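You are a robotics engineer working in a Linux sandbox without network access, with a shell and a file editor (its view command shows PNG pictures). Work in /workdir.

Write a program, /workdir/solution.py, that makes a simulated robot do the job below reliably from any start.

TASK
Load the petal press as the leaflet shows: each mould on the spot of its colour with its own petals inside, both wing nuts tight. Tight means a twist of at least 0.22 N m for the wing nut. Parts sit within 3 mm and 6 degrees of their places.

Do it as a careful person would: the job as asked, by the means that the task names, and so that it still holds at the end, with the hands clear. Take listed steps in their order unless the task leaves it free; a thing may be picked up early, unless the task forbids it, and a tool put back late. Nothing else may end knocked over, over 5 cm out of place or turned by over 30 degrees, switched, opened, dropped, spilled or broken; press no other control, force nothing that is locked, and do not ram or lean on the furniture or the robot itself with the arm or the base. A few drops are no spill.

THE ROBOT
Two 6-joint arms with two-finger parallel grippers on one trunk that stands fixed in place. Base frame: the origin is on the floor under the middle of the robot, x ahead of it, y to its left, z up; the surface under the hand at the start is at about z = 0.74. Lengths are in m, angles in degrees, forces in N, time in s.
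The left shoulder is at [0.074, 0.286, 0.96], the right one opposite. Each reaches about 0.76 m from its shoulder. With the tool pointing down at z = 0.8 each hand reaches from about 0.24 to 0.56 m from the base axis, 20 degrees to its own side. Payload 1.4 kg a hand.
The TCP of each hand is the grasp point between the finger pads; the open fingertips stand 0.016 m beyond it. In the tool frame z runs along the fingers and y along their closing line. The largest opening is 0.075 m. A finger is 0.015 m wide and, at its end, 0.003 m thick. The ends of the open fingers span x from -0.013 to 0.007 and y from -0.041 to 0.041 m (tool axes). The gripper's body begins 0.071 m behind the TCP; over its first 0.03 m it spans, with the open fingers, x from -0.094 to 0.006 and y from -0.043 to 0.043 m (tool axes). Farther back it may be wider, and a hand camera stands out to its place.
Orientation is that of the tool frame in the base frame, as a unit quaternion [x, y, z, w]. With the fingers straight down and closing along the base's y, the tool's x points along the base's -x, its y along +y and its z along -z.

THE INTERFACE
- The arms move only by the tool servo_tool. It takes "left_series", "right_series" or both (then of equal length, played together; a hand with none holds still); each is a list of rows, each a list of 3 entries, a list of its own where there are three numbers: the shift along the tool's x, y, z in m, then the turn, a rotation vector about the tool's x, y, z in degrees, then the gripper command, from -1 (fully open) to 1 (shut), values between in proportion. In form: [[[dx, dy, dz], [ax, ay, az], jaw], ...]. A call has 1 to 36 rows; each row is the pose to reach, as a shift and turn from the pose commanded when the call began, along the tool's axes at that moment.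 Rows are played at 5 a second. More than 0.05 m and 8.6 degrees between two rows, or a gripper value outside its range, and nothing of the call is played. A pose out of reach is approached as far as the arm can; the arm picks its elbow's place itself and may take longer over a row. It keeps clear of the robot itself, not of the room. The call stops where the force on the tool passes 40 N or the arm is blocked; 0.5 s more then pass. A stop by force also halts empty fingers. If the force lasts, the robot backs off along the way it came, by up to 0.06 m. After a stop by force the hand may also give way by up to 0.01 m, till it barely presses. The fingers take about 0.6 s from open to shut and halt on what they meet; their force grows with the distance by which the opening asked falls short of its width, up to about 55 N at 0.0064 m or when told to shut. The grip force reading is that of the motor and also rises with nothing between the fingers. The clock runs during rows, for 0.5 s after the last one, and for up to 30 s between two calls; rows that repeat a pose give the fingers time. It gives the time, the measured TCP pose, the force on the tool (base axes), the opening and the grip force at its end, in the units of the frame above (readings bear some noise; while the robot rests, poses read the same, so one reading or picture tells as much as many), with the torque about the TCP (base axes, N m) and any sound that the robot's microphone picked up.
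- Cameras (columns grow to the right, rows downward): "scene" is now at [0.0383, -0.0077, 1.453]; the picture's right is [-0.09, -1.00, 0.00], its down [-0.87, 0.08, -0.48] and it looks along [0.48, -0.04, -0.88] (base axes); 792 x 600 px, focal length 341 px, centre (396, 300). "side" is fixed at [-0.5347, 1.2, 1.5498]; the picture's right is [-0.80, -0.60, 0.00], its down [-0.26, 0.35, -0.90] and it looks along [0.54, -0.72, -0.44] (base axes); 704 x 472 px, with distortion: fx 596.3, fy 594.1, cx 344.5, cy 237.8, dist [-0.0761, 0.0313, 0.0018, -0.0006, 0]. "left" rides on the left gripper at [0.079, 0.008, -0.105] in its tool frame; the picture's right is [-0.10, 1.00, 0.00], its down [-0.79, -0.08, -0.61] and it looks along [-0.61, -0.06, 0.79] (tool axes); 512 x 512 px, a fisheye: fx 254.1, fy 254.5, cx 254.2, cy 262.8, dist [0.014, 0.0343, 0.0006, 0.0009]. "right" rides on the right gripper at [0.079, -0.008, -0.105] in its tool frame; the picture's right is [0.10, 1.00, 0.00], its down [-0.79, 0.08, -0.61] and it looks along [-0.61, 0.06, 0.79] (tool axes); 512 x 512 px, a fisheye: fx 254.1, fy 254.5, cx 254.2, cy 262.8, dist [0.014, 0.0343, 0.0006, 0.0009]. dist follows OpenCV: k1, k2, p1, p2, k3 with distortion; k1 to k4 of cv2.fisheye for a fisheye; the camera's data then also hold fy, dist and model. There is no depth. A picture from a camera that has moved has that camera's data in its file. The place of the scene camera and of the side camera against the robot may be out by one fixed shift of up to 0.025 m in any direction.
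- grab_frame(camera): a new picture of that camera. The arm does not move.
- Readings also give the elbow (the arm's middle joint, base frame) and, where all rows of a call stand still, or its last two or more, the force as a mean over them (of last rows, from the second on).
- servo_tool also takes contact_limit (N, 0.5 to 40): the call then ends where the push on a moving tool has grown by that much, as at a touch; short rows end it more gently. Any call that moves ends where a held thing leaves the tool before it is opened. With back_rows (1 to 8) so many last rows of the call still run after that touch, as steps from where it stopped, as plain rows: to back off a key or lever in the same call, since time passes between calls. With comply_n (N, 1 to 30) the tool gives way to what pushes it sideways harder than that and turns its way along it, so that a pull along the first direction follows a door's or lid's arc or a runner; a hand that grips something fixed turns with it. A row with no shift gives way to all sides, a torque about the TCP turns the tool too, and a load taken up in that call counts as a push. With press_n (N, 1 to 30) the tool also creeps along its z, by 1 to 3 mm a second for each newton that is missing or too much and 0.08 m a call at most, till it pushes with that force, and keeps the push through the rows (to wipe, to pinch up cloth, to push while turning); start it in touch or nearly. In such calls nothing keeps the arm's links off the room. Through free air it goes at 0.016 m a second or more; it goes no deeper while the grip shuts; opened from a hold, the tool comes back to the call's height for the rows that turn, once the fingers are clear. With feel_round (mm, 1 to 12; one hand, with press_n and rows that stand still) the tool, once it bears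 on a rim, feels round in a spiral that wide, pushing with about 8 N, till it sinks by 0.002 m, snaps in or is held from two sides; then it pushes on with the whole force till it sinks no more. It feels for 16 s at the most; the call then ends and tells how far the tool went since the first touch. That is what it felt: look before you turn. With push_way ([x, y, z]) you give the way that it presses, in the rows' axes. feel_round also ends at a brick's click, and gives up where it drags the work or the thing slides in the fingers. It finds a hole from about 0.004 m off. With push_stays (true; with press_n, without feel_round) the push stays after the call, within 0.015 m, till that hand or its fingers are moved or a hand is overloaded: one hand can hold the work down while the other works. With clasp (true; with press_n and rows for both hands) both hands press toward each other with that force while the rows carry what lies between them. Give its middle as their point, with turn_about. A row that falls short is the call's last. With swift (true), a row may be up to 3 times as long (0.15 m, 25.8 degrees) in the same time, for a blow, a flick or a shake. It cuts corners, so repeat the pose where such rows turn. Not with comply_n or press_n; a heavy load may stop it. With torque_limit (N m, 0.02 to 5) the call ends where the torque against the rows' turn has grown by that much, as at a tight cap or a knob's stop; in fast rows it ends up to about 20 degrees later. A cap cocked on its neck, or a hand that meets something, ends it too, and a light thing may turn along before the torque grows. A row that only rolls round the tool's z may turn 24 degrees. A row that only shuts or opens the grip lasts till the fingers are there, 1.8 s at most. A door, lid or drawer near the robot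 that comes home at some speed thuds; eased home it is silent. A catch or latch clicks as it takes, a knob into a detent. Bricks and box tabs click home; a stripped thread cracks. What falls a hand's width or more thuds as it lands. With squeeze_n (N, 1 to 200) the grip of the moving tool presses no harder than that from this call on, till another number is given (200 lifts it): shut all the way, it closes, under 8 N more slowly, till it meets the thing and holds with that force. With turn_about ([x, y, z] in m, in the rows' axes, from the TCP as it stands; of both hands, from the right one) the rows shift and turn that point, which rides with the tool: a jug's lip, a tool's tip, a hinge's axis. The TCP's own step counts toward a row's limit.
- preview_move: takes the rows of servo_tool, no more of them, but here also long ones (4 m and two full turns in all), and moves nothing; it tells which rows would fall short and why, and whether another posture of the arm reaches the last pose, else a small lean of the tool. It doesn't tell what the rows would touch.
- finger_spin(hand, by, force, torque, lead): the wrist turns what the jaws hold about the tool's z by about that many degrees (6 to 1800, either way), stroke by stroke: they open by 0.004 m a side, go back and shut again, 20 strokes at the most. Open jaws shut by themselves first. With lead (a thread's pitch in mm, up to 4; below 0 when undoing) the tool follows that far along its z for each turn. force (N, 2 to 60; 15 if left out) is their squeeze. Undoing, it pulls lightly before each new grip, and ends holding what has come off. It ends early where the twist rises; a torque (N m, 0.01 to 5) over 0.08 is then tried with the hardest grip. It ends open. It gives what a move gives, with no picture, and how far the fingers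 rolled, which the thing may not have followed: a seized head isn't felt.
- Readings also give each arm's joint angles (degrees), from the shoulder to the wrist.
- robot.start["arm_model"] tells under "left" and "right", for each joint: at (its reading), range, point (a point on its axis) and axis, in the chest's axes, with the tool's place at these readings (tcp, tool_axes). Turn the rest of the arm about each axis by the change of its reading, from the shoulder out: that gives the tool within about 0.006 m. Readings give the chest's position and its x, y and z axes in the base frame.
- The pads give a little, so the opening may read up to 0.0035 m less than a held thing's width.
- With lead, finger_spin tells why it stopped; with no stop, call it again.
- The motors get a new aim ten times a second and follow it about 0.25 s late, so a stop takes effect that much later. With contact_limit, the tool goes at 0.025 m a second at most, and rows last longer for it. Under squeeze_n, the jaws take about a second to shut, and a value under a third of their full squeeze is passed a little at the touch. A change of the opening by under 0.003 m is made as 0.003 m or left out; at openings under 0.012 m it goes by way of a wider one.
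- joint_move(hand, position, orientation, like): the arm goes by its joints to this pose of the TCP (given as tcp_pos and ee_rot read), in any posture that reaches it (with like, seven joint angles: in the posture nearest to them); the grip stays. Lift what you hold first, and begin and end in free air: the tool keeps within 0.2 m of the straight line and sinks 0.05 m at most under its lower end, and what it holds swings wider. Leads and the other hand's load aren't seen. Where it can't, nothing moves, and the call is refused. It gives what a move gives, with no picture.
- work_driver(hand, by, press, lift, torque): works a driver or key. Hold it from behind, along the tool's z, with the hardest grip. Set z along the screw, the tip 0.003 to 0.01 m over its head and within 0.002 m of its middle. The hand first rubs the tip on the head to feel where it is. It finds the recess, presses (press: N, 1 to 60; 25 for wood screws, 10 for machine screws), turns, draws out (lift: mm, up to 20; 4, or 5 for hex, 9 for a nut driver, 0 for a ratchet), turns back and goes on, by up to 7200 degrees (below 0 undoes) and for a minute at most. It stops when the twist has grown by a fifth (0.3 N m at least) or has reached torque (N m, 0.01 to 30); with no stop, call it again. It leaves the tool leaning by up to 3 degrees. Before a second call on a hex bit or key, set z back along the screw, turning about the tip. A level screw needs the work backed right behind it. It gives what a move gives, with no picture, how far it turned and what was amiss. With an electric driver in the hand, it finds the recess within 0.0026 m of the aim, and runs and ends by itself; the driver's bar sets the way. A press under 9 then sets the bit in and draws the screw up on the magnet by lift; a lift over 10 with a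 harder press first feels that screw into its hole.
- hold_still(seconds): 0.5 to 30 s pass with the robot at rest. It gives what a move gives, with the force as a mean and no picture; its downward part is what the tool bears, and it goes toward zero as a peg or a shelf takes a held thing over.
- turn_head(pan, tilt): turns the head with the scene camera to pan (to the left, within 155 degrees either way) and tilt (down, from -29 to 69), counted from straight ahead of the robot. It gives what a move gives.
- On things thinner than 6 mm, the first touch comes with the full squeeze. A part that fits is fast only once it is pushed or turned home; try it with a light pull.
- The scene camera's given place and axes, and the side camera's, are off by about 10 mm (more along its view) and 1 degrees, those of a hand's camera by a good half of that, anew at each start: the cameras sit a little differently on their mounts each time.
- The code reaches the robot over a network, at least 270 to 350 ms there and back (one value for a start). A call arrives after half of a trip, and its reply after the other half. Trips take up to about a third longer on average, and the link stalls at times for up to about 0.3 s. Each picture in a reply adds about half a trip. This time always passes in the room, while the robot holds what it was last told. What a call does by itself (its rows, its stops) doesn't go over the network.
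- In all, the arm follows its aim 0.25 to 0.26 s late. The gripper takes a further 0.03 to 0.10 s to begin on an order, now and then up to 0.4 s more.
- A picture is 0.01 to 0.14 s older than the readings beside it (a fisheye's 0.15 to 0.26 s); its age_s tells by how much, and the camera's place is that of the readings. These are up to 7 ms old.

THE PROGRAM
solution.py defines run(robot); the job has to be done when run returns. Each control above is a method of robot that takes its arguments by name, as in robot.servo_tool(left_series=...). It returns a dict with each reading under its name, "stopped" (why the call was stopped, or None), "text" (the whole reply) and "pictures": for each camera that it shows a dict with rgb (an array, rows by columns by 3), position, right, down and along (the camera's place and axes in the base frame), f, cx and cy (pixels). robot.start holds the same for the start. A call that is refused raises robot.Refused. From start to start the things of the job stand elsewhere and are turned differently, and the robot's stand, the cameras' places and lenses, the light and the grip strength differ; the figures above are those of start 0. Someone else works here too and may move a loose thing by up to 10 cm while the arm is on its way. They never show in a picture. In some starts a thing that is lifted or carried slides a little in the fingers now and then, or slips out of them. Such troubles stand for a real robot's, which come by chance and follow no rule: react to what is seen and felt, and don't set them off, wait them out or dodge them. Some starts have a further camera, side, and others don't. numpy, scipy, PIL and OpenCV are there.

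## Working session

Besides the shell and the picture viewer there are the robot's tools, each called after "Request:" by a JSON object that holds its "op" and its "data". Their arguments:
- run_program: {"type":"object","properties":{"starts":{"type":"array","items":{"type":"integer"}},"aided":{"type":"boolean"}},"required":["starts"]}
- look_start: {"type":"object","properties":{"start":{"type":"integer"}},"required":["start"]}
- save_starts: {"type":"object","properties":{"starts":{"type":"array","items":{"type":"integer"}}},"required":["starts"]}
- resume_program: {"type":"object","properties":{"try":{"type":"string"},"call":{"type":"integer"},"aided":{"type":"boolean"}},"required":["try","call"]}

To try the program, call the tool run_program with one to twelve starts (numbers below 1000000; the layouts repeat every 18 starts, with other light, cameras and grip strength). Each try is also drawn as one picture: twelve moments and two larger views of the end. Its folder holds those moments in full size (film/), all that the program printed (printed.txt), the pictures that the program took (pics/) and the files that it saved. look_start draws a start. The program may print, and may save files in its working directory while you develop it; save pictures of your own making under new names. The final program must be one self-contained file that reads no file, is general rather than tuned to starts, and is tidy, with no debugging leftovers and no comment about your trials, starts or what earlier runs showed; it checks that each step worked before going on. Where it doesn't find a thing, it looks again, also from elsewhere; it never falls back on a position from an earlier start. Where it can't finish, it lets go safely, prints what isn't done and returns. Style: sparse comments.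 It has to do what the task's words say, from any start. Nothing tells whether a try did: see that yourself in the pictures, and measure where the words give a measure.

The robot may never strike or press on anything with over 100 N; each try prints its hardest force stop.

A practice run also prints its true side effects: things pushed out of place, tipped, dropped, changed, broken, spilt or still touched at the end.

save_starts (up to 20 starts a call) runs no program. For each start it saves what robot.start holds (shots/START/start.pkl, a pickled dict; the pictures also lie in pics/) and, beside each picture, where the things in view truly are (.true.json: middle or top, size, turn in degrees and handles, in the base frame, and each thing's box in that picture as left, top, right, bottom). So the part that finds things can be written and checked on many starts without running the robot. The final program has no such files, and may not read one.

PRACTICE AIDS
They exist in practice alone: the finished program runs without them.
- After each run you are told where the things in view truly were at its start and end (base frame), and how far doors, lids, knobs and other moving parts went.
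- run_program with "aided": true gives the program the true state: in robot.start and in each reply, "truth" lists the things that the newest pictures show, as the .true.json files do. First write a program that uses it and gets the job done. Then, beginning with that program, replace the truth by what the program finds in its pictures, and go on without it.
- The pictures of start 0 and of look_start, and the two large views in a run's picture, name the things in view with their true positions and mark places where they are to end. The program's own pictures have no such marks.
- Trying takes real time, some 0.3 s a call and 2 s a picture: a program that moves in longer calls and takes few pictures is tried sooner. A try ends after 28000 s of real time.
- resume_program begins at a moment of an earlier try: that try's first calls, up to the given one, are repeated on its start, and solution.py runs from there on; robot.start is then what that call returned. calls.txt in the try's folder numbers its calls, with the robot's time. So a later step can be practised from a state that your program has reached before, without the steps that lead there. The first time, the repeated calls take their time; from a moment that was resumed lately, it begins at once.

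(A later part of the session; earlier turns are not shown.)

View /workdir/a.png

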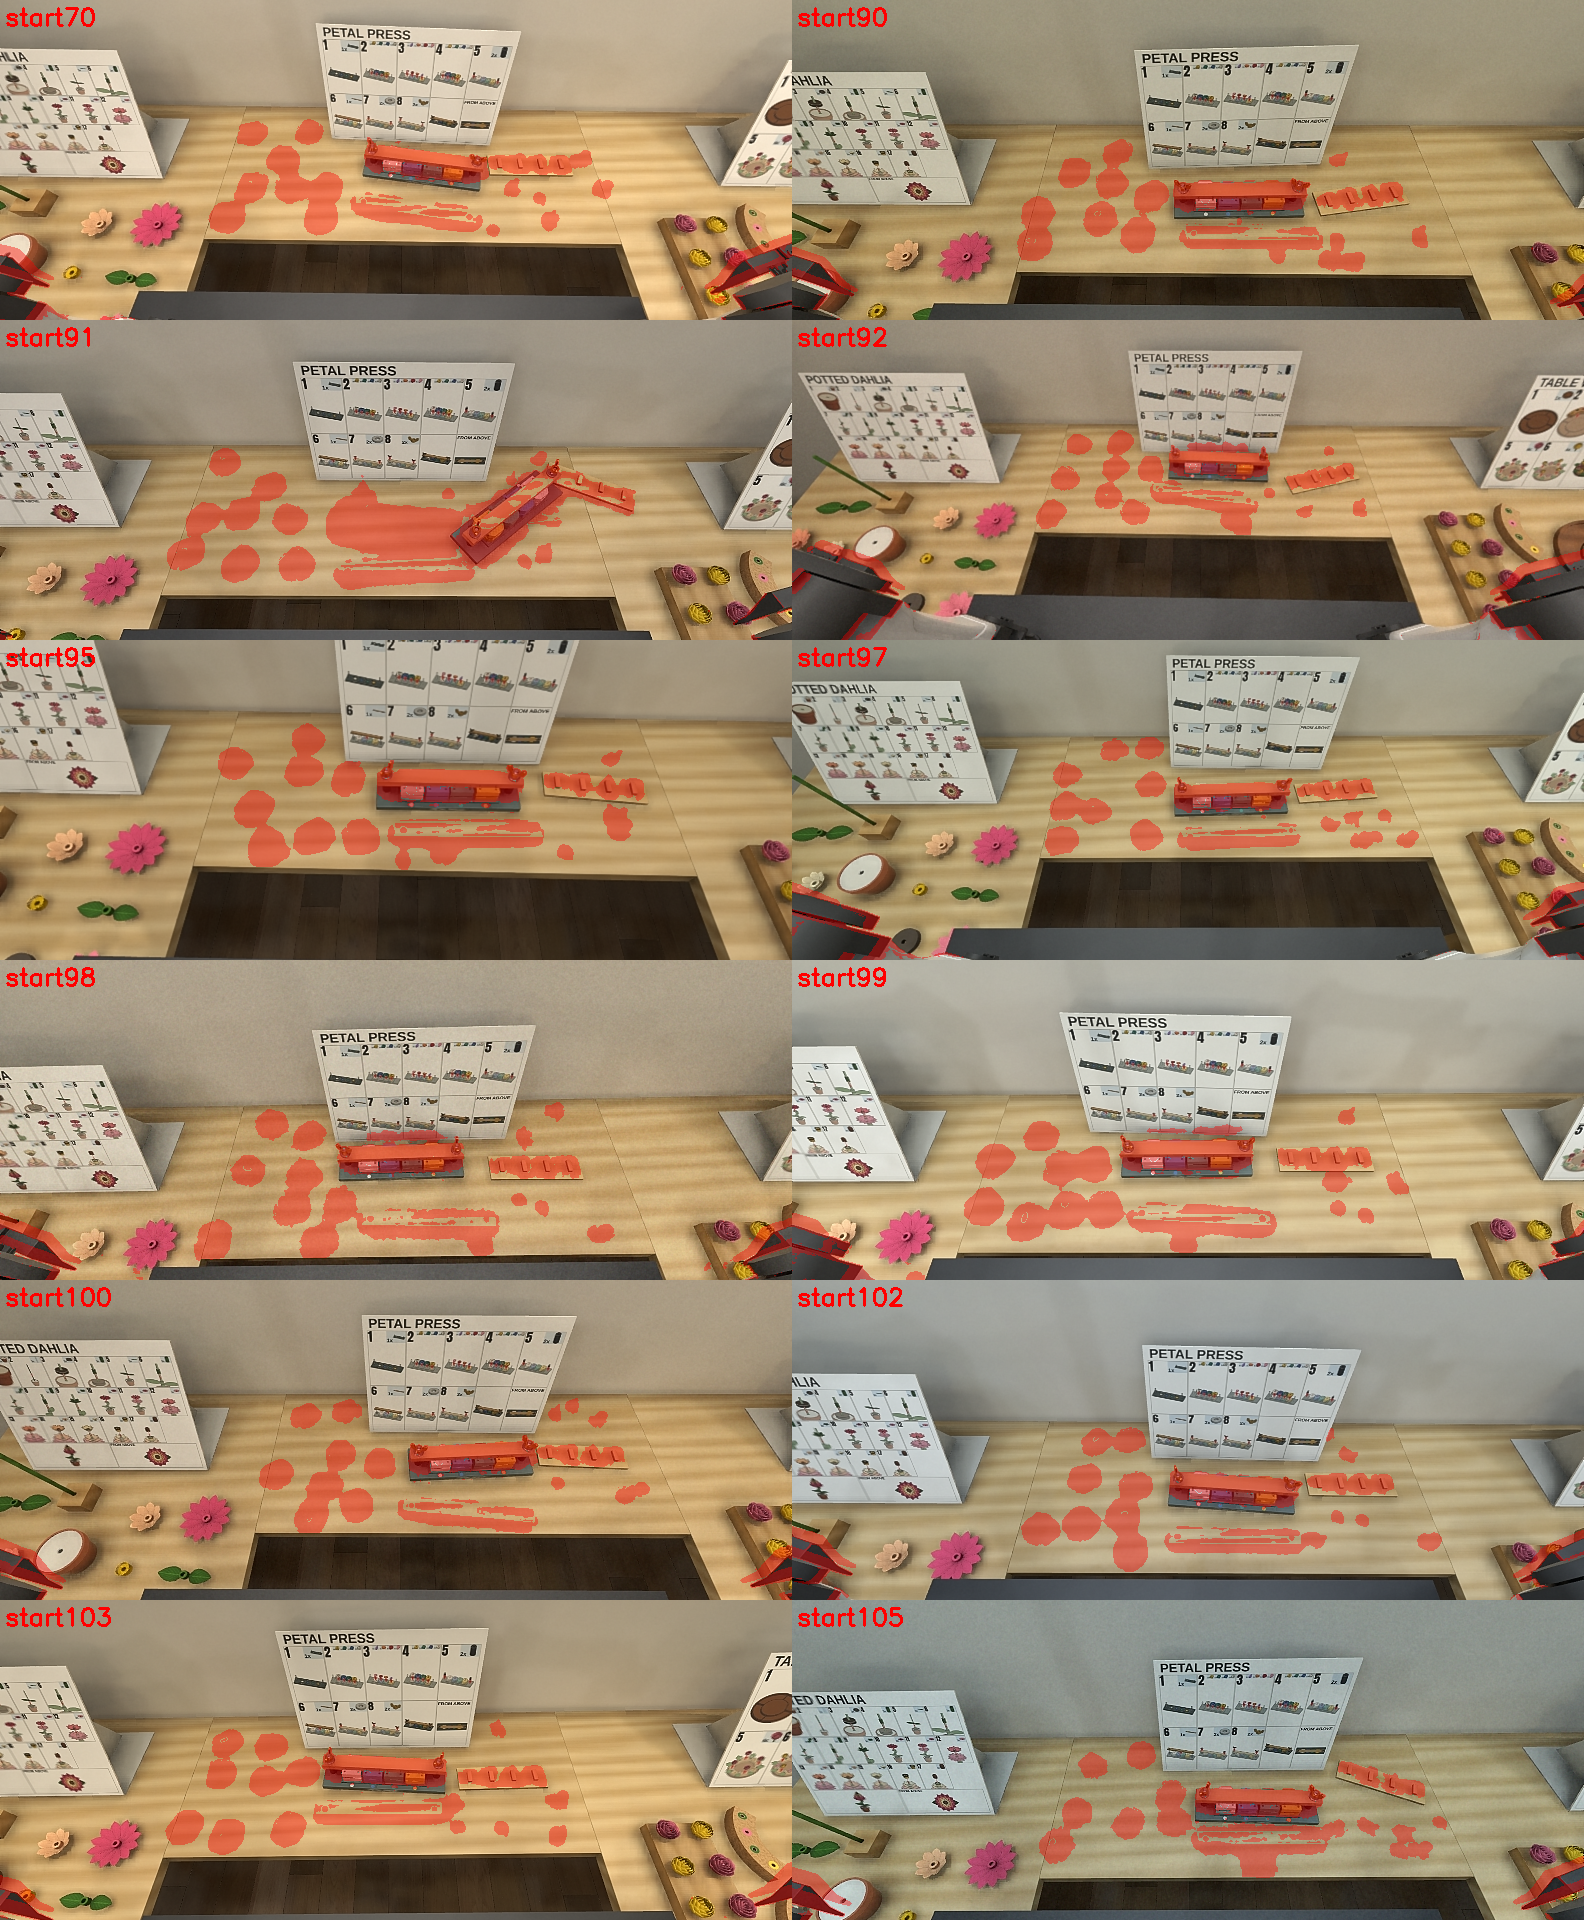

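```bash
cd /workdir && cat src/arm.py src/bench.py src/parts.py
```

```text
# ---------------------------------------------------------------- the arms

class Trouble(Exception):
    """A step did not work out; the caller looks again and tries anew."""


class Arm:
    """Works in true poses: the differences from the motors' readings are learnt from the hand's pictures."""
    FRICTION = np.radians([0.22, 0.7, -0.55, 0.65, 0.55, 0.42])
    STIFFNESS = np.array([80, 80, 80, 10, 10, 10.0])
    SHAKE = [a * (-1) ** i for i, a in enumerate(np.linspace(3, 1, 10))] + [0]
    OFFSET, PLAY, TOOL, ROOT, SAG = slice(0, 6), slice(6, 12), slice(12, 18), slice(18, 21), slice(21, 25)
    FINGERS = [(side, finger_shape(side), finger_shape(side, 1.0)) for side in (1, -1)]
    SKIN = np.array([2.1, 0.2, -4]) * MM
    PALM = palm_shape()
    WIDE = 0.075

    def __init__(self, world, robot, name):
        self.world, self.robot, self.name = world, robot, name
        self.chain = Chain(1 if name == "left" else -1)
        self.ready, self.rest = (np.radians([swing * self.chain.side, -5, 110, 75, 0, 0]) for swing in (0, 75))
        self.at = world.claim(self, 25)
        self.theta = np.zeros(25)
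        world.reset(self.at, np.r_[np.radians([0.7, 0.9, 1.2, 2.4, 1.8, 1.6] + [0.13] * 6), sigmas(0.7, 1.2, 0.4, 0.4),
                                   0.012, 0.005, 0.005, np.radians([0.6, 0.8, 1, 0.4])])
        self.bias = np.zeros(6)
        self.opening, self.holding, self.parked, self.other = self.WIDE, None, False, None
        self.camera = Body(world, name + " camera")
        self.fingers = [Body(world, "finger", "finger", shape) for _, shape, _ in self.FINGERS]
        self.screens = [(f[2], finger) for f, finger in zip(self.FINGERS, self.fingers)] + [(self.PALM, self)]
        self.q = self.goal = self.chain.joints(robot.start[name + "_joint angles"])
        self.read(robot.start)
        mount = inv(self.chain.fk(self.q)) @ camera_pose(robot.start["pictures"][name])
        self.camera.put(self.pose() @ mount, sigmas(6, 8, 0.4, 0.4), self)

    def errors(self, q, theta):
        fore = q[..., 1] + q[..., 2]
        load = np.stack([np.sin(q[..., 1]) + 0.75 * np.sin(fore) - 1.1, np.sin(fore) - 0.8,
                         np.sin(fore + q[..., 3]), np.sin(q[..., 4])], -1)
        error = np.zeros_like(q) + theta[self.OFFSET] + theta[self.PLAY]
        error[..., 1:5] += load * theta[self.SAG]
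        return error

    def pose(self, x=None, q=None):
        theta = self.theta if x is None else self.theta + x[self.at]
        q = self.q if q is None else q
        return shifted(self.chain.fk(q + self.errors(q, theta)) @ twist(theta[self.TOOL]), theta[self.ROOT])

    def link(self):
        J, R = self.chain.jacobian(self.q + self.errors(self.q, self.theta)), self.pose()[:3, :3]
        own = J @ np.array([self.errors(self.q, e) for e in np.eye(25)]).T
        own[:, self.TOOL] = np.kron(np.eye(2), R)
        own[:3, self.ROOT] = np.eye(3)
        L = np.zeros((6, len(self.world.P)))
        L[:, self.at] = own
        return L

    def absorb(self, x):
        self.theta += x[self.at]

    def solve(self, T):
        """The readings at which the tool truly has these poses, and their margin to the joints' limits."""
        q = self.chain.ik(shifted(T, -self.theta[self.ROOT]) @ inv(twist(self.theta[self.TOOL])))[0]
        q = q - self.errors(q - self.errors(q, self.theta), self.theta)
        return q, self.chain.margin(q)

    def near(self, T, margin=2 * DEG):
        """Joint angles for a pose, leant and drawn in as little as the arm's reach asks."""
        out = unit((T[:3, 3] - self.chain.root) * (1, 1, 0))
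        steps = grid(np.radians(np.arange(-30, 42, 1.5)), np.arange(0, 0.2, 0.01))
        steps = steps[np.argsort(abs(steps[:, 0]) + 12 * steps[:, 1], kind="stable")]
        leans = Rotation.from_rotvec(steps[:, :1] * np.cross(out, UP)).as_matrix()
        q, room = self.solve(pose(leans @ T[:3, :3], T[:3, 3] - steps[:, 1:] * out))
        q[:, 5] = np.clip(q[:, 5], self.chain.LOW[5] + 1.01 * margin, self.chain.HIGH[5] - 1.01 * margin)
        fits = np.nonzero(self.chain.margin(q) >= margin)[0]
        if not len(fits):
            raise Trouble("out of reach")
        return q[fits[0]]

    def read(self, reply):
        """Fuses the rounded readings of joints, tool and elbow into finer joint angles."""
        self.reply, name = reply, self.name
        q = self.chain.joints(reply[name + "_joint angles"])
        T, points, axes = self.chain.frames(q)
        J, elbow = self.chain.jacobian(q), np.zeros((3, 6))
        elbow[:, :2] = np.cross(axes[:2], points[2] - points[:2]).T
        turn = rotvec(Rotation.from_quat(reply[name + "_ee_rot"]).as_matrix() @ T[:3, :3].T)
        A = np.r_[np.eye(6) / 5, J[:3], J[3:] / 8, elbow / 2]
        b = np.r_[np.zeros(6), reply[name + "_tcp_pos"] - T[:3, 3], turn / 8, (reply[name + "_elbow"] - points[2]) / 2]
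        q = q + np.linalg.lstsq(A, b, rcond=None)[0]
        travel, self.q = norm(q - self.q), q
        self.world.fade(self.at[self.PLAY], 0.7 * math.exp(-travel / 0.3), 0.13 * DEG)
        self.world.loosen(self.at[self.ROOT], 0.3 * MM * math.sqrt(travel))
        self.width = reply[name + "_width"]
        for (side, _, _), finger in zip(self.FINGERS, self.fingers):
            finger.put(self.pose() @ pose(p=self.SKIN + (0, side * self.width / 2, 0)), 1e-5 + np.eye(6)[1] * 1e-4, self)

    def anchor(self, q):
        """A move by the joints, after which the commanded pose is known exactly."""
        T = self.chain.fk(q)
        try:
            reply = self.robot.joint_move(hand=self.name, position=T[:3, 3].tolist(),
                                          orientation=Rotation.from_matrix(T[:3, :3]).as_quat().tolist(),
                                          like=self.chain.reading(q))
        except self.robot.Refused:
            return False
        self.arrive(reply, q)
        return True

    def arrive(self, reply, goal):
        """After a stop, both arms are commanded to where they stand."""
        self.read(reply)
        self.goal = goal
        if reply["stopped"]:
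            self.other.read(reply)
            self.goal, self.other.goal = self.q, self.other.q
            raise Trouble("the %s arm %s" % (self.name, reply["stopped"]))

    def play(self, path, pace=0.04, **options):
        """Runs through joint poses; an entry may be a (pose, opening) pair."""
        steps, last = [], self.goal
        for entry in path:
            q, self.opening = entry if isinstance(entry, tuple) else (entry, self.opening)
            for n in range(1, 500):
                qs = np.linspace(last, q, n + 1)
                Ts = np.array([self.chain.fk(v) for v in qs])
                D = inv(Ts[:-1]) @ Ts[1:]
                if norm(D[:, :3, 3]).max() < pace and norm(rotvec(D[:, :3, :3])).max() < 8.3 * DEG:
                    break
            steps += [(v, T, self.opening) for v, T in zip(qs[1:], Ts[1:])]
            last = q
        self.parked = False
        for k in range(0, len(steps), 36):
            start, rows = inv(self.chain.fk(self.goal)), []
            for _, T, opening in steps[k:k + 36]:
                x = untwist(start @ T)
                rows.append([x[:3].tolist(), np.degrees(x[3:]).tolist(), float(np.clip(1 - 2 * opening / self.WIDE, -1, 1))])
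            reply = self.robot.servo_tool(**{self.name + "_series": rows}, **options)
            self.arrive(reply, steps[k + len(rows) - 1][0])
            if "out of reach" in reply["text"]:
                self.anchor(self.q)

    def settle(self, path):
        """Ends a move by rocking the joints out of their friction, so that they come to rest where they should."""
        self.play([q - self.bias for q in path + [path[-1] + a * self.FRICTION for a in self.SHAKE]])
        note("rest", np.degrees(self.q - path[-1]), (self.pose() - self.pose(q=path[-1]))[:3, 3] / MM)
        self.bias += 0.35 * np.clip(self.q - path[-1], -0.5 * DEG, 0.5 * DEG)

    def line(self, T, back, step):
        return [self.near(shifted(T, s * back), 0.0) for s in np.linspace(1, 0, int(norm(back) / step) + 3)[1:]]

    def glide(self, T, step=6 * MM, start=None):
        """Straight down to a pose, or from a start; trembling keeps the joints from sticking."""
        path = self.line(T, (self.pose() - T)[2, 3] * UP if start is None else (start - T)[:3, 3], step)
        rows = [(q, 2) for q in path] + [(path[-1], a) for a in (2, 1.75, 1.5, 1.25, 1, 0)]
        self.play([q - self.bias + a * (-1) ** i * self.FRICTION for i, (q, a) in enumerate(rows)])

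    def press(self, T, step, force):
        """Steadily down to a pose, with a light push at the end."""
        path = self.led(self.line(T, (self.pose() - T)[2, 3] * UP, step))
        self.play(path + [path[-1] + self.strain(path[-1], T[:3, 3], force * s) for s in (0, 0.5, 1)])

    def rise(self, height):
        path = self.led(self.line(raised(self.pose(), height), -height * UP, 6 * MM))
        self.play(path + path[-1:])

    def jaws(self, opening, **options):
        """Opens or shuts the fingers with the arm slack where it stands."""
        self.play([self.q - self.bias] * 2 + [(self.q - self.bias, opening)] * 3, **options)

    def rates(self, q, point):
        """The twist of a point that rides on the tool, per unit of each joint."""
        return lever(self.chain.jacobian(q + self.errors(q, self.theta)), self.pose(q=q)[:3, 3], point)

    def strain(self, q, point, force, torque=0.0):
        """How far the soft joints have to be aimed beyond q to press down and to twist about the vertical."""
        return self.rates(q, point).T @ (0, 0, -force, 0, 0, torque) / self.STIFFNESS

    def led(self, path):
        """Aims each joint ahead by its friction, so that a steady move follows the path."""
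        speed = np.gradient(np.array([self.q, *path]), axis=0)[1:]
        return list(path + abs(self.FRICTION) * np.clip(speed / (0.08 * DEG), -1, 1) - self.bias)


# ---------------------------------------------------------------- looking

class Bench:
    LEAFLET_SLOPE = 0.25

    def __init__(self, robot):
        self.robot, self.world = robot, World()
        self.arms = [Arm(self.world, robot, name) for name in ("left", "right")]
        self.arms[1].other, self.arms[0].other = self.arms
        self.head = Body(self.world, "head camera")
        self.parts = []
        self.base = self.add("base", "base", base_shape(), "slate")
        self.lids = [self.add(c + " lid", "lid", lid_shape(c), c) for c in PAIRS]
        self.lowers = [self.add(c + " lower mould", "lower", lower_shape(c), c) for c in PAIRS]
        self.bar = self.add("clamp bar", "bar", bar_shape(), "beech")
        self.petals = [self.add(c + " petal stack", "petal", petal_shape(c), c) for c in PAIRS.values()]
        self.sleeves, self.washers, self.nuts = (
            [self.add("%s %d" % (kind, i), kind, shape, paint) for i in (1, 2)] for kind, shape, paint in (
                ("sleeve", ring_shape(8.85, HEIGHT["sleeve"], "black", 4.55).done(), "black"),
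                ("washer", ring_shape(11.6, HEIGHT["washer"], "steel").done(), "steel"),
                ("nut", nut_shape(), "brass")))
        self.board = Body(self.world, "petal board", "board", board_shape())
        self.table = self.whole_table = self.from_edge = self.from_tall = self.wall = self.mapped = None
        self.changed = False

    def add(self, name, kind, shape, paint):
        self.parts.append(Body(self.world, name, kind, shape, paint))
        return self.parts[-1]

    def picture(self, camera):
        return View(self.robot.grab_frame(camera=camera)["pictures"][camera])

    # ------------------------------------------------------------ the table

    def map_table(self, top):
        _, label, stats, _ = cv2.connectedComponentsWithStats(opened(top.like("wood") > 0.6, 4 * MM).astype(np.uint8))
        wood = label == 1 + stats[1:, cv2.CC_STAT_AREA].argmax()
        table = distance_from(distance_from(wood | top.covered(solids([self.base]))) > 0.065) > 0.063
        across = top.points[0, :, 1] - self.base.pose()[1, 3]
        self.table = table & (abs(across) < 0.59)
        ends = np.where(wood, top.points[..., 0], 0).max(0)
        back, slope = min((np.percentile((ends - s * across)[abs(across) < 0.6], 85), s) for s in span(0.2, 0.005))
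        self.wall = np.array([-1, slope, 0, back - slope * self.base.pose()[1, 3]])

    def map_clutter(self, top):
        """Finds what is not bare table, and the feet of the leaflets that stand on it."""
        clutter = (top.like("wood") < 0.5) & (distance_from(top.covered(solids([*self.parts, self.board]))) > 6 * MM)
        self.from_edge = distance_from(opened(clutter, 4 * MM))
        pale = (top.hue[2] > math.log(110)) & (top.hue[0] < 0.2) & (top.hue[1] < 0.3)
        ahead = top.points[..., 0] > self.base.pose()[0, 3] - 0.1
        foot = (~np.maximum.accumulate(opened(clutter & pale, 8 * MM) & ahead)).sum(0)
        foot = maximum_filter1d(minimum_filter1d(foot, 25), 25)
        flank = minimum_filter1d(maximum_filter1d(abs(np.roll(foot, 3) - np.roll(foot, -3)), 21), 23) > 5
        tall = (np.arange(CELLS[0])[:, None] >= foot) & ~flank
        self.from_tall = distance_from(tall) - np.cumsum(tall, 0) * CELL
        self.whole_table = np.maximum.accumulate(self.table) & ~tall & (top.points @ self.wall[:3] + self.wall[3] > 0)

    def on_map(self, P):
        """Where these points would be if the head camera had truly been where its first picture said."""
        P = apply(self.mapped @ inv(self.head.pose()), P * (1, 1, 0) + TABLE * UP) - self.mapped[:3, 3]
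        return self.mapped[:3, 3] + P * (TABLE - self.mapped[2, 3]) / P[..., 2:]

    def from_leaflets(self, P):
        mapped = self.on_map(P)
        mapped[..., 0] += 3 * MM - self.LEAFLET_SLOPE * (P[..., 2] - TABLE)
        return self.from_tall[cell_of(mapped)]

    def behind_leaflet(self, view, body):
        return self.from_leaflets(np.linspace(view.pose[:3, 3], body.pose()[:3, 3], 40)[8:]).min() < 5 * MM

    def place_board(self):
        stacks = [(b.pose(), x) for b, x in zip(self.petals, (-26, 78, -78, 26)) if b.known]
        if len(stacks) > 1:
            way, centre = np.polyfit([x * MM for _, x in stacks], [T[:2, 3] for T, _ in stacks], 1)
            self.board.put(flat(*centre, TABLE, math.atan2(way[1], way[0])), sigmas(1.5, 0.05, 0.05, 1))

    def doubt_head(self):
        """All that the head has found shares the error of the head camera's place."""
        eye, own = self.head.pose()[:3, 3], self.head.link()[:, self.head.at]
        F = np.zeros((len(self.world.P), 6))
        F[self.head.at] = np.eye(6)
        for b in (*self.parts, self.board):
            if b.known:
                T = b.pose()
                shift, sight = lever(own, eye, T[:3, 3])[:3], T[:3, 3] - eye
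                F[b.at[:3]] = T[:3, :3].T @ (shift - np.outer(sight / sight[2], shift[2]))
                F[b.at[5]] = own[5]
        self.world.P += F * sigmas(14, 18, 0.9, 0.9) ** 2 @ F.T
        self.mapped = self.head.pose()

    # ------------------------------------------------------------ finding parts

    def seek(self, top, body, least, screens=()):
        """Searches the free table and on top of things near the part's last place; failing that, it has fallen."""
        others = [b for b in self.parts if b is not body and b.parent is not body]
        things = solids(others) + [(shape, node.pose()) for shape, node in screens]
        near = norm(top.points - top.moved(body.pose()[:3, 3], top.level)) < (0.06 if body.seat is None else 0)
        area = (near | ~top.covered(things)) & ~top.covered(solids(b for b in others if b.shape is body.shape))
        table = self.whole_table if screens else self.table
        if body is not self.base:
            area &= table
        racked = top.covered(solids([self.board])) | (body.kind == "petal" and not self.board.known)
        floors = {TABLE: area & ~racked, TABLE + (PEDESTAL if body.kind == "petal" else BOARD) * MM: area & racked}
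        score, T = likeliest(f for z, part in floors.items() for f in top.find(body, part, things, z))
        note("seek", body.name, round(score, 2), None if T is None else show(T))
        if score < (0.88 if screens else least) and self.mapped is not None and not body.known:
            area = table & ~top.covered(solids(b for b in others if b.paint == body.paint))
            free = likeliest(top.find_fallen(body, area, things))
            note("seek fallen", body.name, round(free.score, 2), None if free.pose is None else show(free.pose))
            if free.score > max(score + 0.03, 0.64):
                confirms = score > least and tilt_of(free.pose) < 7 * DEG and norm((free.pose - T)[:3, 3]) < 7 * MM
                score, T = free.score, T if confirms else free.pose
        if score < least:
            return False
        loose = 0.05 if T[2, 3] in floors else 3
        body.put(T, sigmas(2.5, loose, 1.6 * loose, body.yaw_doubt(3.5)))
        body.sure, body.seen = body.fallen(), 0
        return True

    def explore(self):
        """Maps the table and the kit from the head's first picture."""
        view = self.picture("scene")
        top, ground = Top(view), Top(view, TABLE)
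        if not self.seek(top, self.base, 0.55):
            return False
        self.head.put(view.pose, sigmas(0.01, 0.01, 0.001, 0.001))
        self.map_table(ground)
        for b in self.parts[1:]:
            self.seek(top, b, LEAST.get(b.kind, 0.55))
        self.track(view, self.head)
        self.place_board()
        self.map_clutter(ground)
        self.doubt_head()
        return True

    def survey(self):
        """Looks with the head for all that is lost or has moved; the arms have to be out of the way."""
        view = self.picture("scene")
        self.track(view, self.head)
        top, self.changed = Top(view), False
        for b in self.parts[1:]:
            if b.missed() and (b.parent is None or (b.seen >= 30 and b.support < 0.15)):
                b.forget()
        if self.base.support < 0.6 and self.seek(top, self.base, 0.45):
            self.track(view, self.head)
        for b in sorted(self.parts[1:], key=lambda b: b.known):
            if not b.known or b.missed():
                self.seek(top, b, 0.72 if b.known else LEAST.get(b.kind, 0.55))

    # ------------------------------------------------------------ following parts

    def track(self, view, camera, fingers=(), screens=(), held=None):
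        """Updates the world from one picture and tells whether the picture agreed with it."""
        eye = camera.pose()[:3, 3]
        for b in self.parts:
            b.seen = 0
        scale = {b: view.lens.f[0] / norm(b.pose()[:3, 3] - eye) for b in self.parts if b.known}
        bodies = [b for b in scale if camera is self.head or scale[b] > 550]
        fixed = [b for b in bodies if b is not held]
        match = Match(self.world, view, camera, bodies, screens)
        if fingers:
            match.search(fingers, 3)
        if fixed:
            match.search(fixed, 8)
            match.fit([*fixed, *fingers], 7, (4, 3, 2.5, 2, 1.6, 1.3))
        for b in bodies:
            doubt = np.sqrt(self.world.P[b.at, b.at]) * np.repeat((1, b.shape.radius), 3)
            view.pose, hand = camera.pose(match.x), [(shape, node.pose(match.x)) for shape, node in screens]
            if not b.sure and scale[b] > 900 and in_view(view, b.shape, b.pose(match.x), hand) > 0.9:
                others = [(o.shape, o.pose(match.x)) for o in bodies if o is not b]
                fit, T = best_turn(view, b, b.pose(match.x), others + hand)
                if fit > 0.55:
                    b.local = b.local @ twist(match.x[b.at]) @ inv(b.pose(match.x)) @ T @ inv(twist(match.x[b.at]))
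                    b.sure = scale[b] > 1300
            elif doubt.max() * scale[b] > 1:
                match.search([b], 3, rounds=3)
        agreed = match.fit([*bodies, *fingers], 2 if self.mapped is None else 4)
        if any(b.missed() for b in bodies):
            agreed = match.fit([b for b in (*bodies, *fingers) if not b.missed()])
        note("track", camera.name, round(agreed, 2), "missed:", [(b.name, int(b.seen), round(float(b.support), 2)) for b in bodies if b.missed()])
        self.world.absorb(match.x, match.P)
        view.pose = camera.pose()
        for b in fixed:
            if b.seat is None:
                self.world.loosen(b.at, sigmas(0.08, 0.005, 0.005, 0.003 / b.shape.radius))
        return agreed > 0.5

    def follow(self, view, arm):
        return self.track(view, arm.camera, [] if arm.holding else arm.fingers, arm.screens, arm.holding)

    def look(self, arm, wanted=None):
        """Takes a picture with a hand, and notes what has been moved."""
        view = self.picture(arm.name)
        self.follow(view, arm)
        if self.base.seen > 150 and self.base.support < 0.5:
            self.world.loosen(self.base.at, sigmas(5, 0, 0, 3))
            self.follow(view, arm)
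        gone = [b for b in self.parts if b is not arm.holding
                and (b.missed() if b is wanted else b.gone() and not self.behind_leaflet(view, b))]
        for b in gone:
            if b.seat is None and b is not self.base:
                b.forget()
        if not all(b.known for b in self.parts):
            top = Top(view)
            gone = set(gone) - {b for b in self.parts if not b.known and self.seek(top, b, 0.66, arm.screens)}
        self.changed |= bool(gone)
        return view

    def confirm(self, view, arm, body, T, sigma, least):
        """Takes a part as lying at T on the press if the picture supports that well enough."""
        before = body.local, body.parent, body.known, self.world.P.copy()
        body.put(T, sigma, self.base)
        match = Match(self.world, view, arm.camera, [b for b in self.parts if b.known], arm.screens)
        match.search([body], 3)
        match.fit([body], 3)
        note("confirm", body.name, body.support, least, match.x[body.at] / sigma)
        if body.support > least and norm(match.x[body.at] / sigma) < 6:
            self.world.absorb(match.x, match.P)
            body.sure = True
            return True
        body.local, body.parent, body.known, self.world.P = before
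        return False


# ---------------------------------------------------------------- the kit

PAIRS = {"white": "pink", "blue": "red", "teal": "orange", "yellow": "purple"}
PETALS = {
    "pink": mirrored([(2.7, -21), (6.8, -9.5), (10.6, 3.6), (12, 13.6), (9.3, 19.6), (4.5, 21)]),
    "red": mirrored([(2.5, -17.5), (12, -6), (15.5, 4.5), (12.8, 12.5), (5, 17.5)]),
    "orange": mirrored([(2.2, -13.5), (11.5, -4), (17, 5.5), (14.8, 10.5), (6, 13.5)]),
    "purple": mirrored([(3, -21.5), (7, -13), (8.5, -3), (7.3, 6), (4.5, 14.5), (1, 21.5)]),
}
HOLLOW = {"pink": 0.0, "red": 1.5, "orange": 1.5, "purple": 0.5}
MOULD = mirrored([(22, -27), (22, 18), (13, 27)])
PLATE, RIB, PITCH, STUD, STUD_TOP, LEAD, BOARD, PEDESTAL = 16.0, 5.0, 49.6, 124.2, 84.0, 1.25, 6.0, 16.0
ROUND = ("sleeve", "washer")
HEIGHT = {"base": PLATE, "lower": 16.0, "petal": 7.0, "lid": 14.0, "sleeve": 34.0, "bar": 14.0, "washer": 6.0,
          "nut": 11.0}


def base_shape():
    s = Shape().solid(prism(rectangle(-145, 145, -41.9, 41.9), 0, PLATE), "slate")
    for k, colour in enumerate(PAIRS):
        x = PITCH * (k - 1.5)
        s.mark(circle(10.9, x, 0, 32), PLATE, colour, "slate").mark(circle(4, x, -37), PLATE, colour, "slate")
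        for g in (1, -1):
            s.solid(prism([(x + g * 22.8, 27.7), (x + g * 14.5, 27.7), (x + g * 22.8, 19.4)], PLATE, PLATE + RIB),
                    "slate")
    for x in PITCH * np.arange(-2, 3):
        s.solid(prism(rectangle(x - 2, x + 2, -27.7, 27.7), PLATE, PLATE + RIB), "slate")
    for g in (1, -1):
        s.solid(prism(rectangle(-101.2, 101.2, g * 27.7, g * 31.6), PLATE, PLATE + RIB), "slate")
        s.solid(prism(circle(3.55, g * STUD, 0, 16), PLATE, STUD_TOP), "steel")
    return s.done()


def lower_shape(colour):
    s = Shape().solid(prism(MOULD, 0, HEIGHT["lower"]), colour)
    for x in (15.5, -15.5):
        s.solid(np.r_[prism(circle(1.6, x, -19.5, 10), HEIGHT["lower"], 24.7), at(circle(0.6, x, -19.5, 10), 26.9)],
                "steel")
    return s.done()


def lid_shape(colour):
    top, petal = HEIGHT["lid"], PAIRS[colour]
    s = Shape().solid(prism(MOULD, 0, top), colour)
    s.mark(0.6 * (PETALS[petal] + (0, HOLLOW[petal] + 5)), top, petal, colour)
    for x in (15.5, -15.5):
        hole = circle(2.4, x, -19.5, 12)
        s.mark(hole, top, "hole", colour).mark(hole, 0, "hole", colour, -1)
    return s.done()


def petal_shape(colour):
    return Shape().solid(prism(PETALS[colour], 0, HEIGHT["petal"]), colour).done()


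def ring_shape(radius, height, paint, bore=4.85):
    return Shape().solid(prism(circle(radius), 0, height), paint).mark(circle(bore), height, "hole", paint)


def bar_shape():
    s = Shape().solid(prism(rectangle(-142.2, 142.2, -16, 16), 0, HEIGHT["bar"]), "beech")
    for x in (STUD, -STUD):
        s.mark(circle(4.85, x), HEIGHT["bar"], "hole", "beech")
    return s.done()


def nut_shape():
    s = ring_shape(8, HEIGHT["nut"], "brass", 4.6)
    wing = [(7.5, 3), (15.5, 7), (18.8, 15), (18.3, 19.5), (15.5, 21.5), (12.5, 19.5), (7.5, 11)]
    for g in (1, -1):
        s.solid([(g * x, y, z) for x, z in wing for y in (-1.8, 1.8)], "brass")
    return s.done()


def board_shape():
    s = Shape().solid(prism(rectangle(-104, 104, -27, 27), 0, BOARD), "beech")
    for x in (-78, -26, 26, 78):
        s.solid(prism(rectangle(x - 5, x + 5, -10, 10), BOARD, PEDESTAL), "beech", False)
    return s.done()


TIP, FRONT, BACK = 16.0, 6.0, -7.9
TIPS = np.array([(FRONT, 0, TIP), (BACK, 0, TIP)]) * MM


def finger_section(depth, side, grow=0.0, count=2):
    inner = np.interp(depth, (0, 26.8, 60, 85), (-0.5, 0.65, 2.8, 2.8)) - grow
    outer = np.interp(depth, (0, 26.8, 60, 85), (1.56, 6.5, 20.4, 34)) + grow
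    return [(x, side * y, TIP - depth + grow * (depth == 0)) for y in (inner, outer)
            for x in np.linspace(FRONT + grow, BACK - 0.9 * depth - grow, count)]


def finger_shape(side, grow=0.0):
    s = Shape()
    for a, b in ((0, 26.8), (26.8, 60), (60, 85)):
        s.solid(finger_section(a, side, grow) + finger_section(b, side, grow), "black", b < 85 and not grow)
    r = s.done().rows
    inner, front = (r[:, 7] * side < -0.9) | (r[:, 13] * side < -0.9), r[:, 0] > (FRONT - 0.1) * MM
    keep = (front & ~inner & (r[:, 2] > (TIP - 52) * MM)) | (~front & inner & (r[:, 2] > (TIP - 40) * MM))
    s.rows, s.rank = r[keep], s.rank[keep]
    return s


def palm_shape():
    s = Shape().solid(prism(rectangle(-94, 10, -55, 55), -110, -60), "black", False)
    return s.solid(prism(circle(36, -44, 0, 12), -230, -100), "black", False).done()
```

```bash
cd /workdir && grep -E "PECK nut|PECK wing|THREAD|TWISTED|PLAN .*nut|RESULT .*nut" runs/020_start91/notes.txt | cut -c1-200 | head -50; echo; grep -E "PECK .*nut|THREAD|PLAN .*nut|RESULT .*nut" runs/020_start103/notes.txt | cut -c1-200 | head -50
```

```text
493 t1304 PLAN nut 2 right 0 16.0 1.9 True (339.5 -348.3 0.0 y-25.9 t0.0) (395.9 -144.9 70.0 y-6.1 t0.1)
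515 t1358 PECK nut 2 0 1.72 [ 0.7  0.8 12.3] [ 0.3  0.1 -0.2] 0.52 [-3.6  0.2 18.3]
519 t1366 PECK nut 2 1 8.59 [ 2.2 -0.1  5.4] [0.2 1.  0.2] 0.66 [-3.3  0.2 19. ]
522 t1372 THREAD 4.1
525 t1378 RESULT nut 2 True True [ 1.7  0.2 -0.8] [-0.4  2.   0.5] support 0.85 0.81
525 t1378 PLAN nut 1 right 22 16.0 4.5 True (530.4 -312.1 -0.0 y-10.5 t0.0) (422.2 101.9 69.8 y83.9 t0.1)
545 t1439 PECK nut 1 0 -1.34 [ 1.8 -2.  15.3] [-0.5 -0.9  0.1] 0.68 [ 5.5  0.2 19.2]
549 t1447 PECK nut 1 1 5.18 [-1.2 -0.1  8.8] [-0.  -0.4 -0.1] 0.68 [ 5.5  0.2 19.2]
552 t1453 THREAD 9.94
556 t1464 PECK nut 1 2 -1.37 [ 1.  -1.9 15.4] [-0.6 -0.4  0.2] 0.71 [ 5.7  0.2 19.4]
560 t1473 PECK nut 1 3 -1.09 [ 0.2  0.5 15.1] [-0.5 -0.2  0.1] 0.68 [ 5.8  0.2 19.7]
564 t1481 PECK nut 1 4 5.37 [-1.3 -0.2  8.6] [-0.  -0.3  0.2] 0.66 [ 5.7  0.1 19.5]
567 t1488 THREAD 9.83
571 t1498 PECK nut 1 5 -1.17 [ 2.3 -2.5 15.2] [-0.7 -0.1  0.4] 0.69 [ 5.9  0.2 19.7]
575 t1506 PECK nut 1 6 -0.99 [ 0.2 -0.1 15. ] [-0.6 -0.3  0.2] 0.82 [ 5.9  0.1 19.8]
579 t1515 PECK nut 1 7 -0.83 [ 0.7 -0.7 14.8] [-0.5 -0.3  0.2] 0.77 [ 5.9  0.1 19.9]
583 t1523 PECK nut 1 8 -0.74 [ 1.   0.9 14.7] [-0.2 -0.3  0.1] 0.75 [ 5.9  0.1 20.1]
587 t1532 PECK nut 1 9 5.7 [-1.2 -0.3  8.3] [-0.3  0.1  0.2] 0.63 [ 5.9  0.1 20. ]
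590 t1538 THREAD 9.55
599 t1571 PLAN nut 1 right 0 37.5 5.5 False (356.1 -180.7 77.3 y-7.8 t40.2) (320.0 -200.0 0.0 y150.0 t0.0)

527 t1404 PLAN nut 2 right 8 16.0 2.2 True (329.5 -339.7 0.0 y-33.8 t0.0) (476.1 -80.5 69.8 y-3.4 t0.1)
544 t1449 PECK nut 2 0 8.21 [1.  0.2 5.8] [ 0.2  0.9 -0. ] 0.74 [ 1.5  0.4 20.1]
547 t1455 THREAD 6.36
550 t1461 RESULT nut 2 True True [ 0.1  0.4 -0.7] [ 0.1  2.8 -0.5] support 0.88 0.85
550 t1461 PLAN nut 1 right 34 16.0 8.8 False (627.2 -254.8 0.0 y0.8 t0.0) (320.0 80.0 0.0 y90.0 t0.0)
577 t1532 PLAN nut 1 left 8 16.0 2.2 True (320.5 81.0 0.0 y-89.9 t0.0) (491.2 167.6 69.9 y26.5 t0.1)
602 t1602 PECK nut 1 0 0.88 [-1.5  1.6 13.1] [-0.   1.2 -0. ] 0.79 [ 1.6  0.1 17.9]
606 t1611 PECK nut 1 1 1.03 [-0.6  1.8 13. ] [ 0.2  0.7 -0. ] 0.85 [ 1.6  0.1 18. ]
610 t1619 PECK nut 1 2 1.1 [-0.2 -1.5 12.9] [-0.2  0.4 -0. ] 0.82 [ 1.7  0.1 18.2]
614 t1628 PECK nut 1 3 6.46 [ 0.6 -0.1  7.5] [-0.2  0.2  0. ] 0.81 [ 1.8  0.1 18.1]
617 t1634 THREAD 11.43
621 t1645 PECK nut 1 4 6.46 [0.4 0.1 7.5] [-0.1  0.1  0.5] 0.86 [ 1.9  0.1 18.1]
624 t1651 THREAD 10.67
628 t1662 PECK nut 1 5 0.75 [ 0.8 -4.8 13.3] [-0.4 -0.   0.3] 0.74 [ 2.   0.1 18.1]
632 t1670 PECK nut 1 6 0.75 [-0.6  3.  13.3] [ 0.  -0.1  0.7] 0.85 [ 1.9  0.1 17.8]
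636 t1679 PECK nut 1 7 0.52 [ 1.4 -1.3 13.5] [-0.3 -0.1  0.5] 0.8 [ 1.9  0.1 18. ]
640 t1688 PECK nut 1 8 0.73 [ 0.9 -1.5 13.3] [-0.  -0.2 -0. ] 0.87 [ 2.   0.2 18. ]
644 t1696 PECK nut 1 9 1.16 [-1.1 -0.7 12.8] [-0.2 -0.2  0.1] 0.75 [ 1.9  0.1 17.9]
655 t1724 PLAN nut 1 left 8 16.0 4.2 True (319.8 80.6 0.0 y-89.8 t0.0) (491.2 167.6 69.9 y26.4 t0.1)
671 t1764 PECK nut 1 0 1.1 [-0.8  1.5 12.9] [ 0.   0.6 -0.1] 0.81 [ 2.7  0.1 19.4]
675 t1773 PECK nut 1 1 7.5 [ 0.6 -0.   6.5] [-0.  -0.5  0.3] 0.78 [ 2.8 -0.  19.7]
678 t1779 THREAD 6.6
681 t1784 RESULT nut 1 True True [ 0.1  0.3 -0. ] [-0.5 -0.8 -0.2] support 0.9 0.88
```

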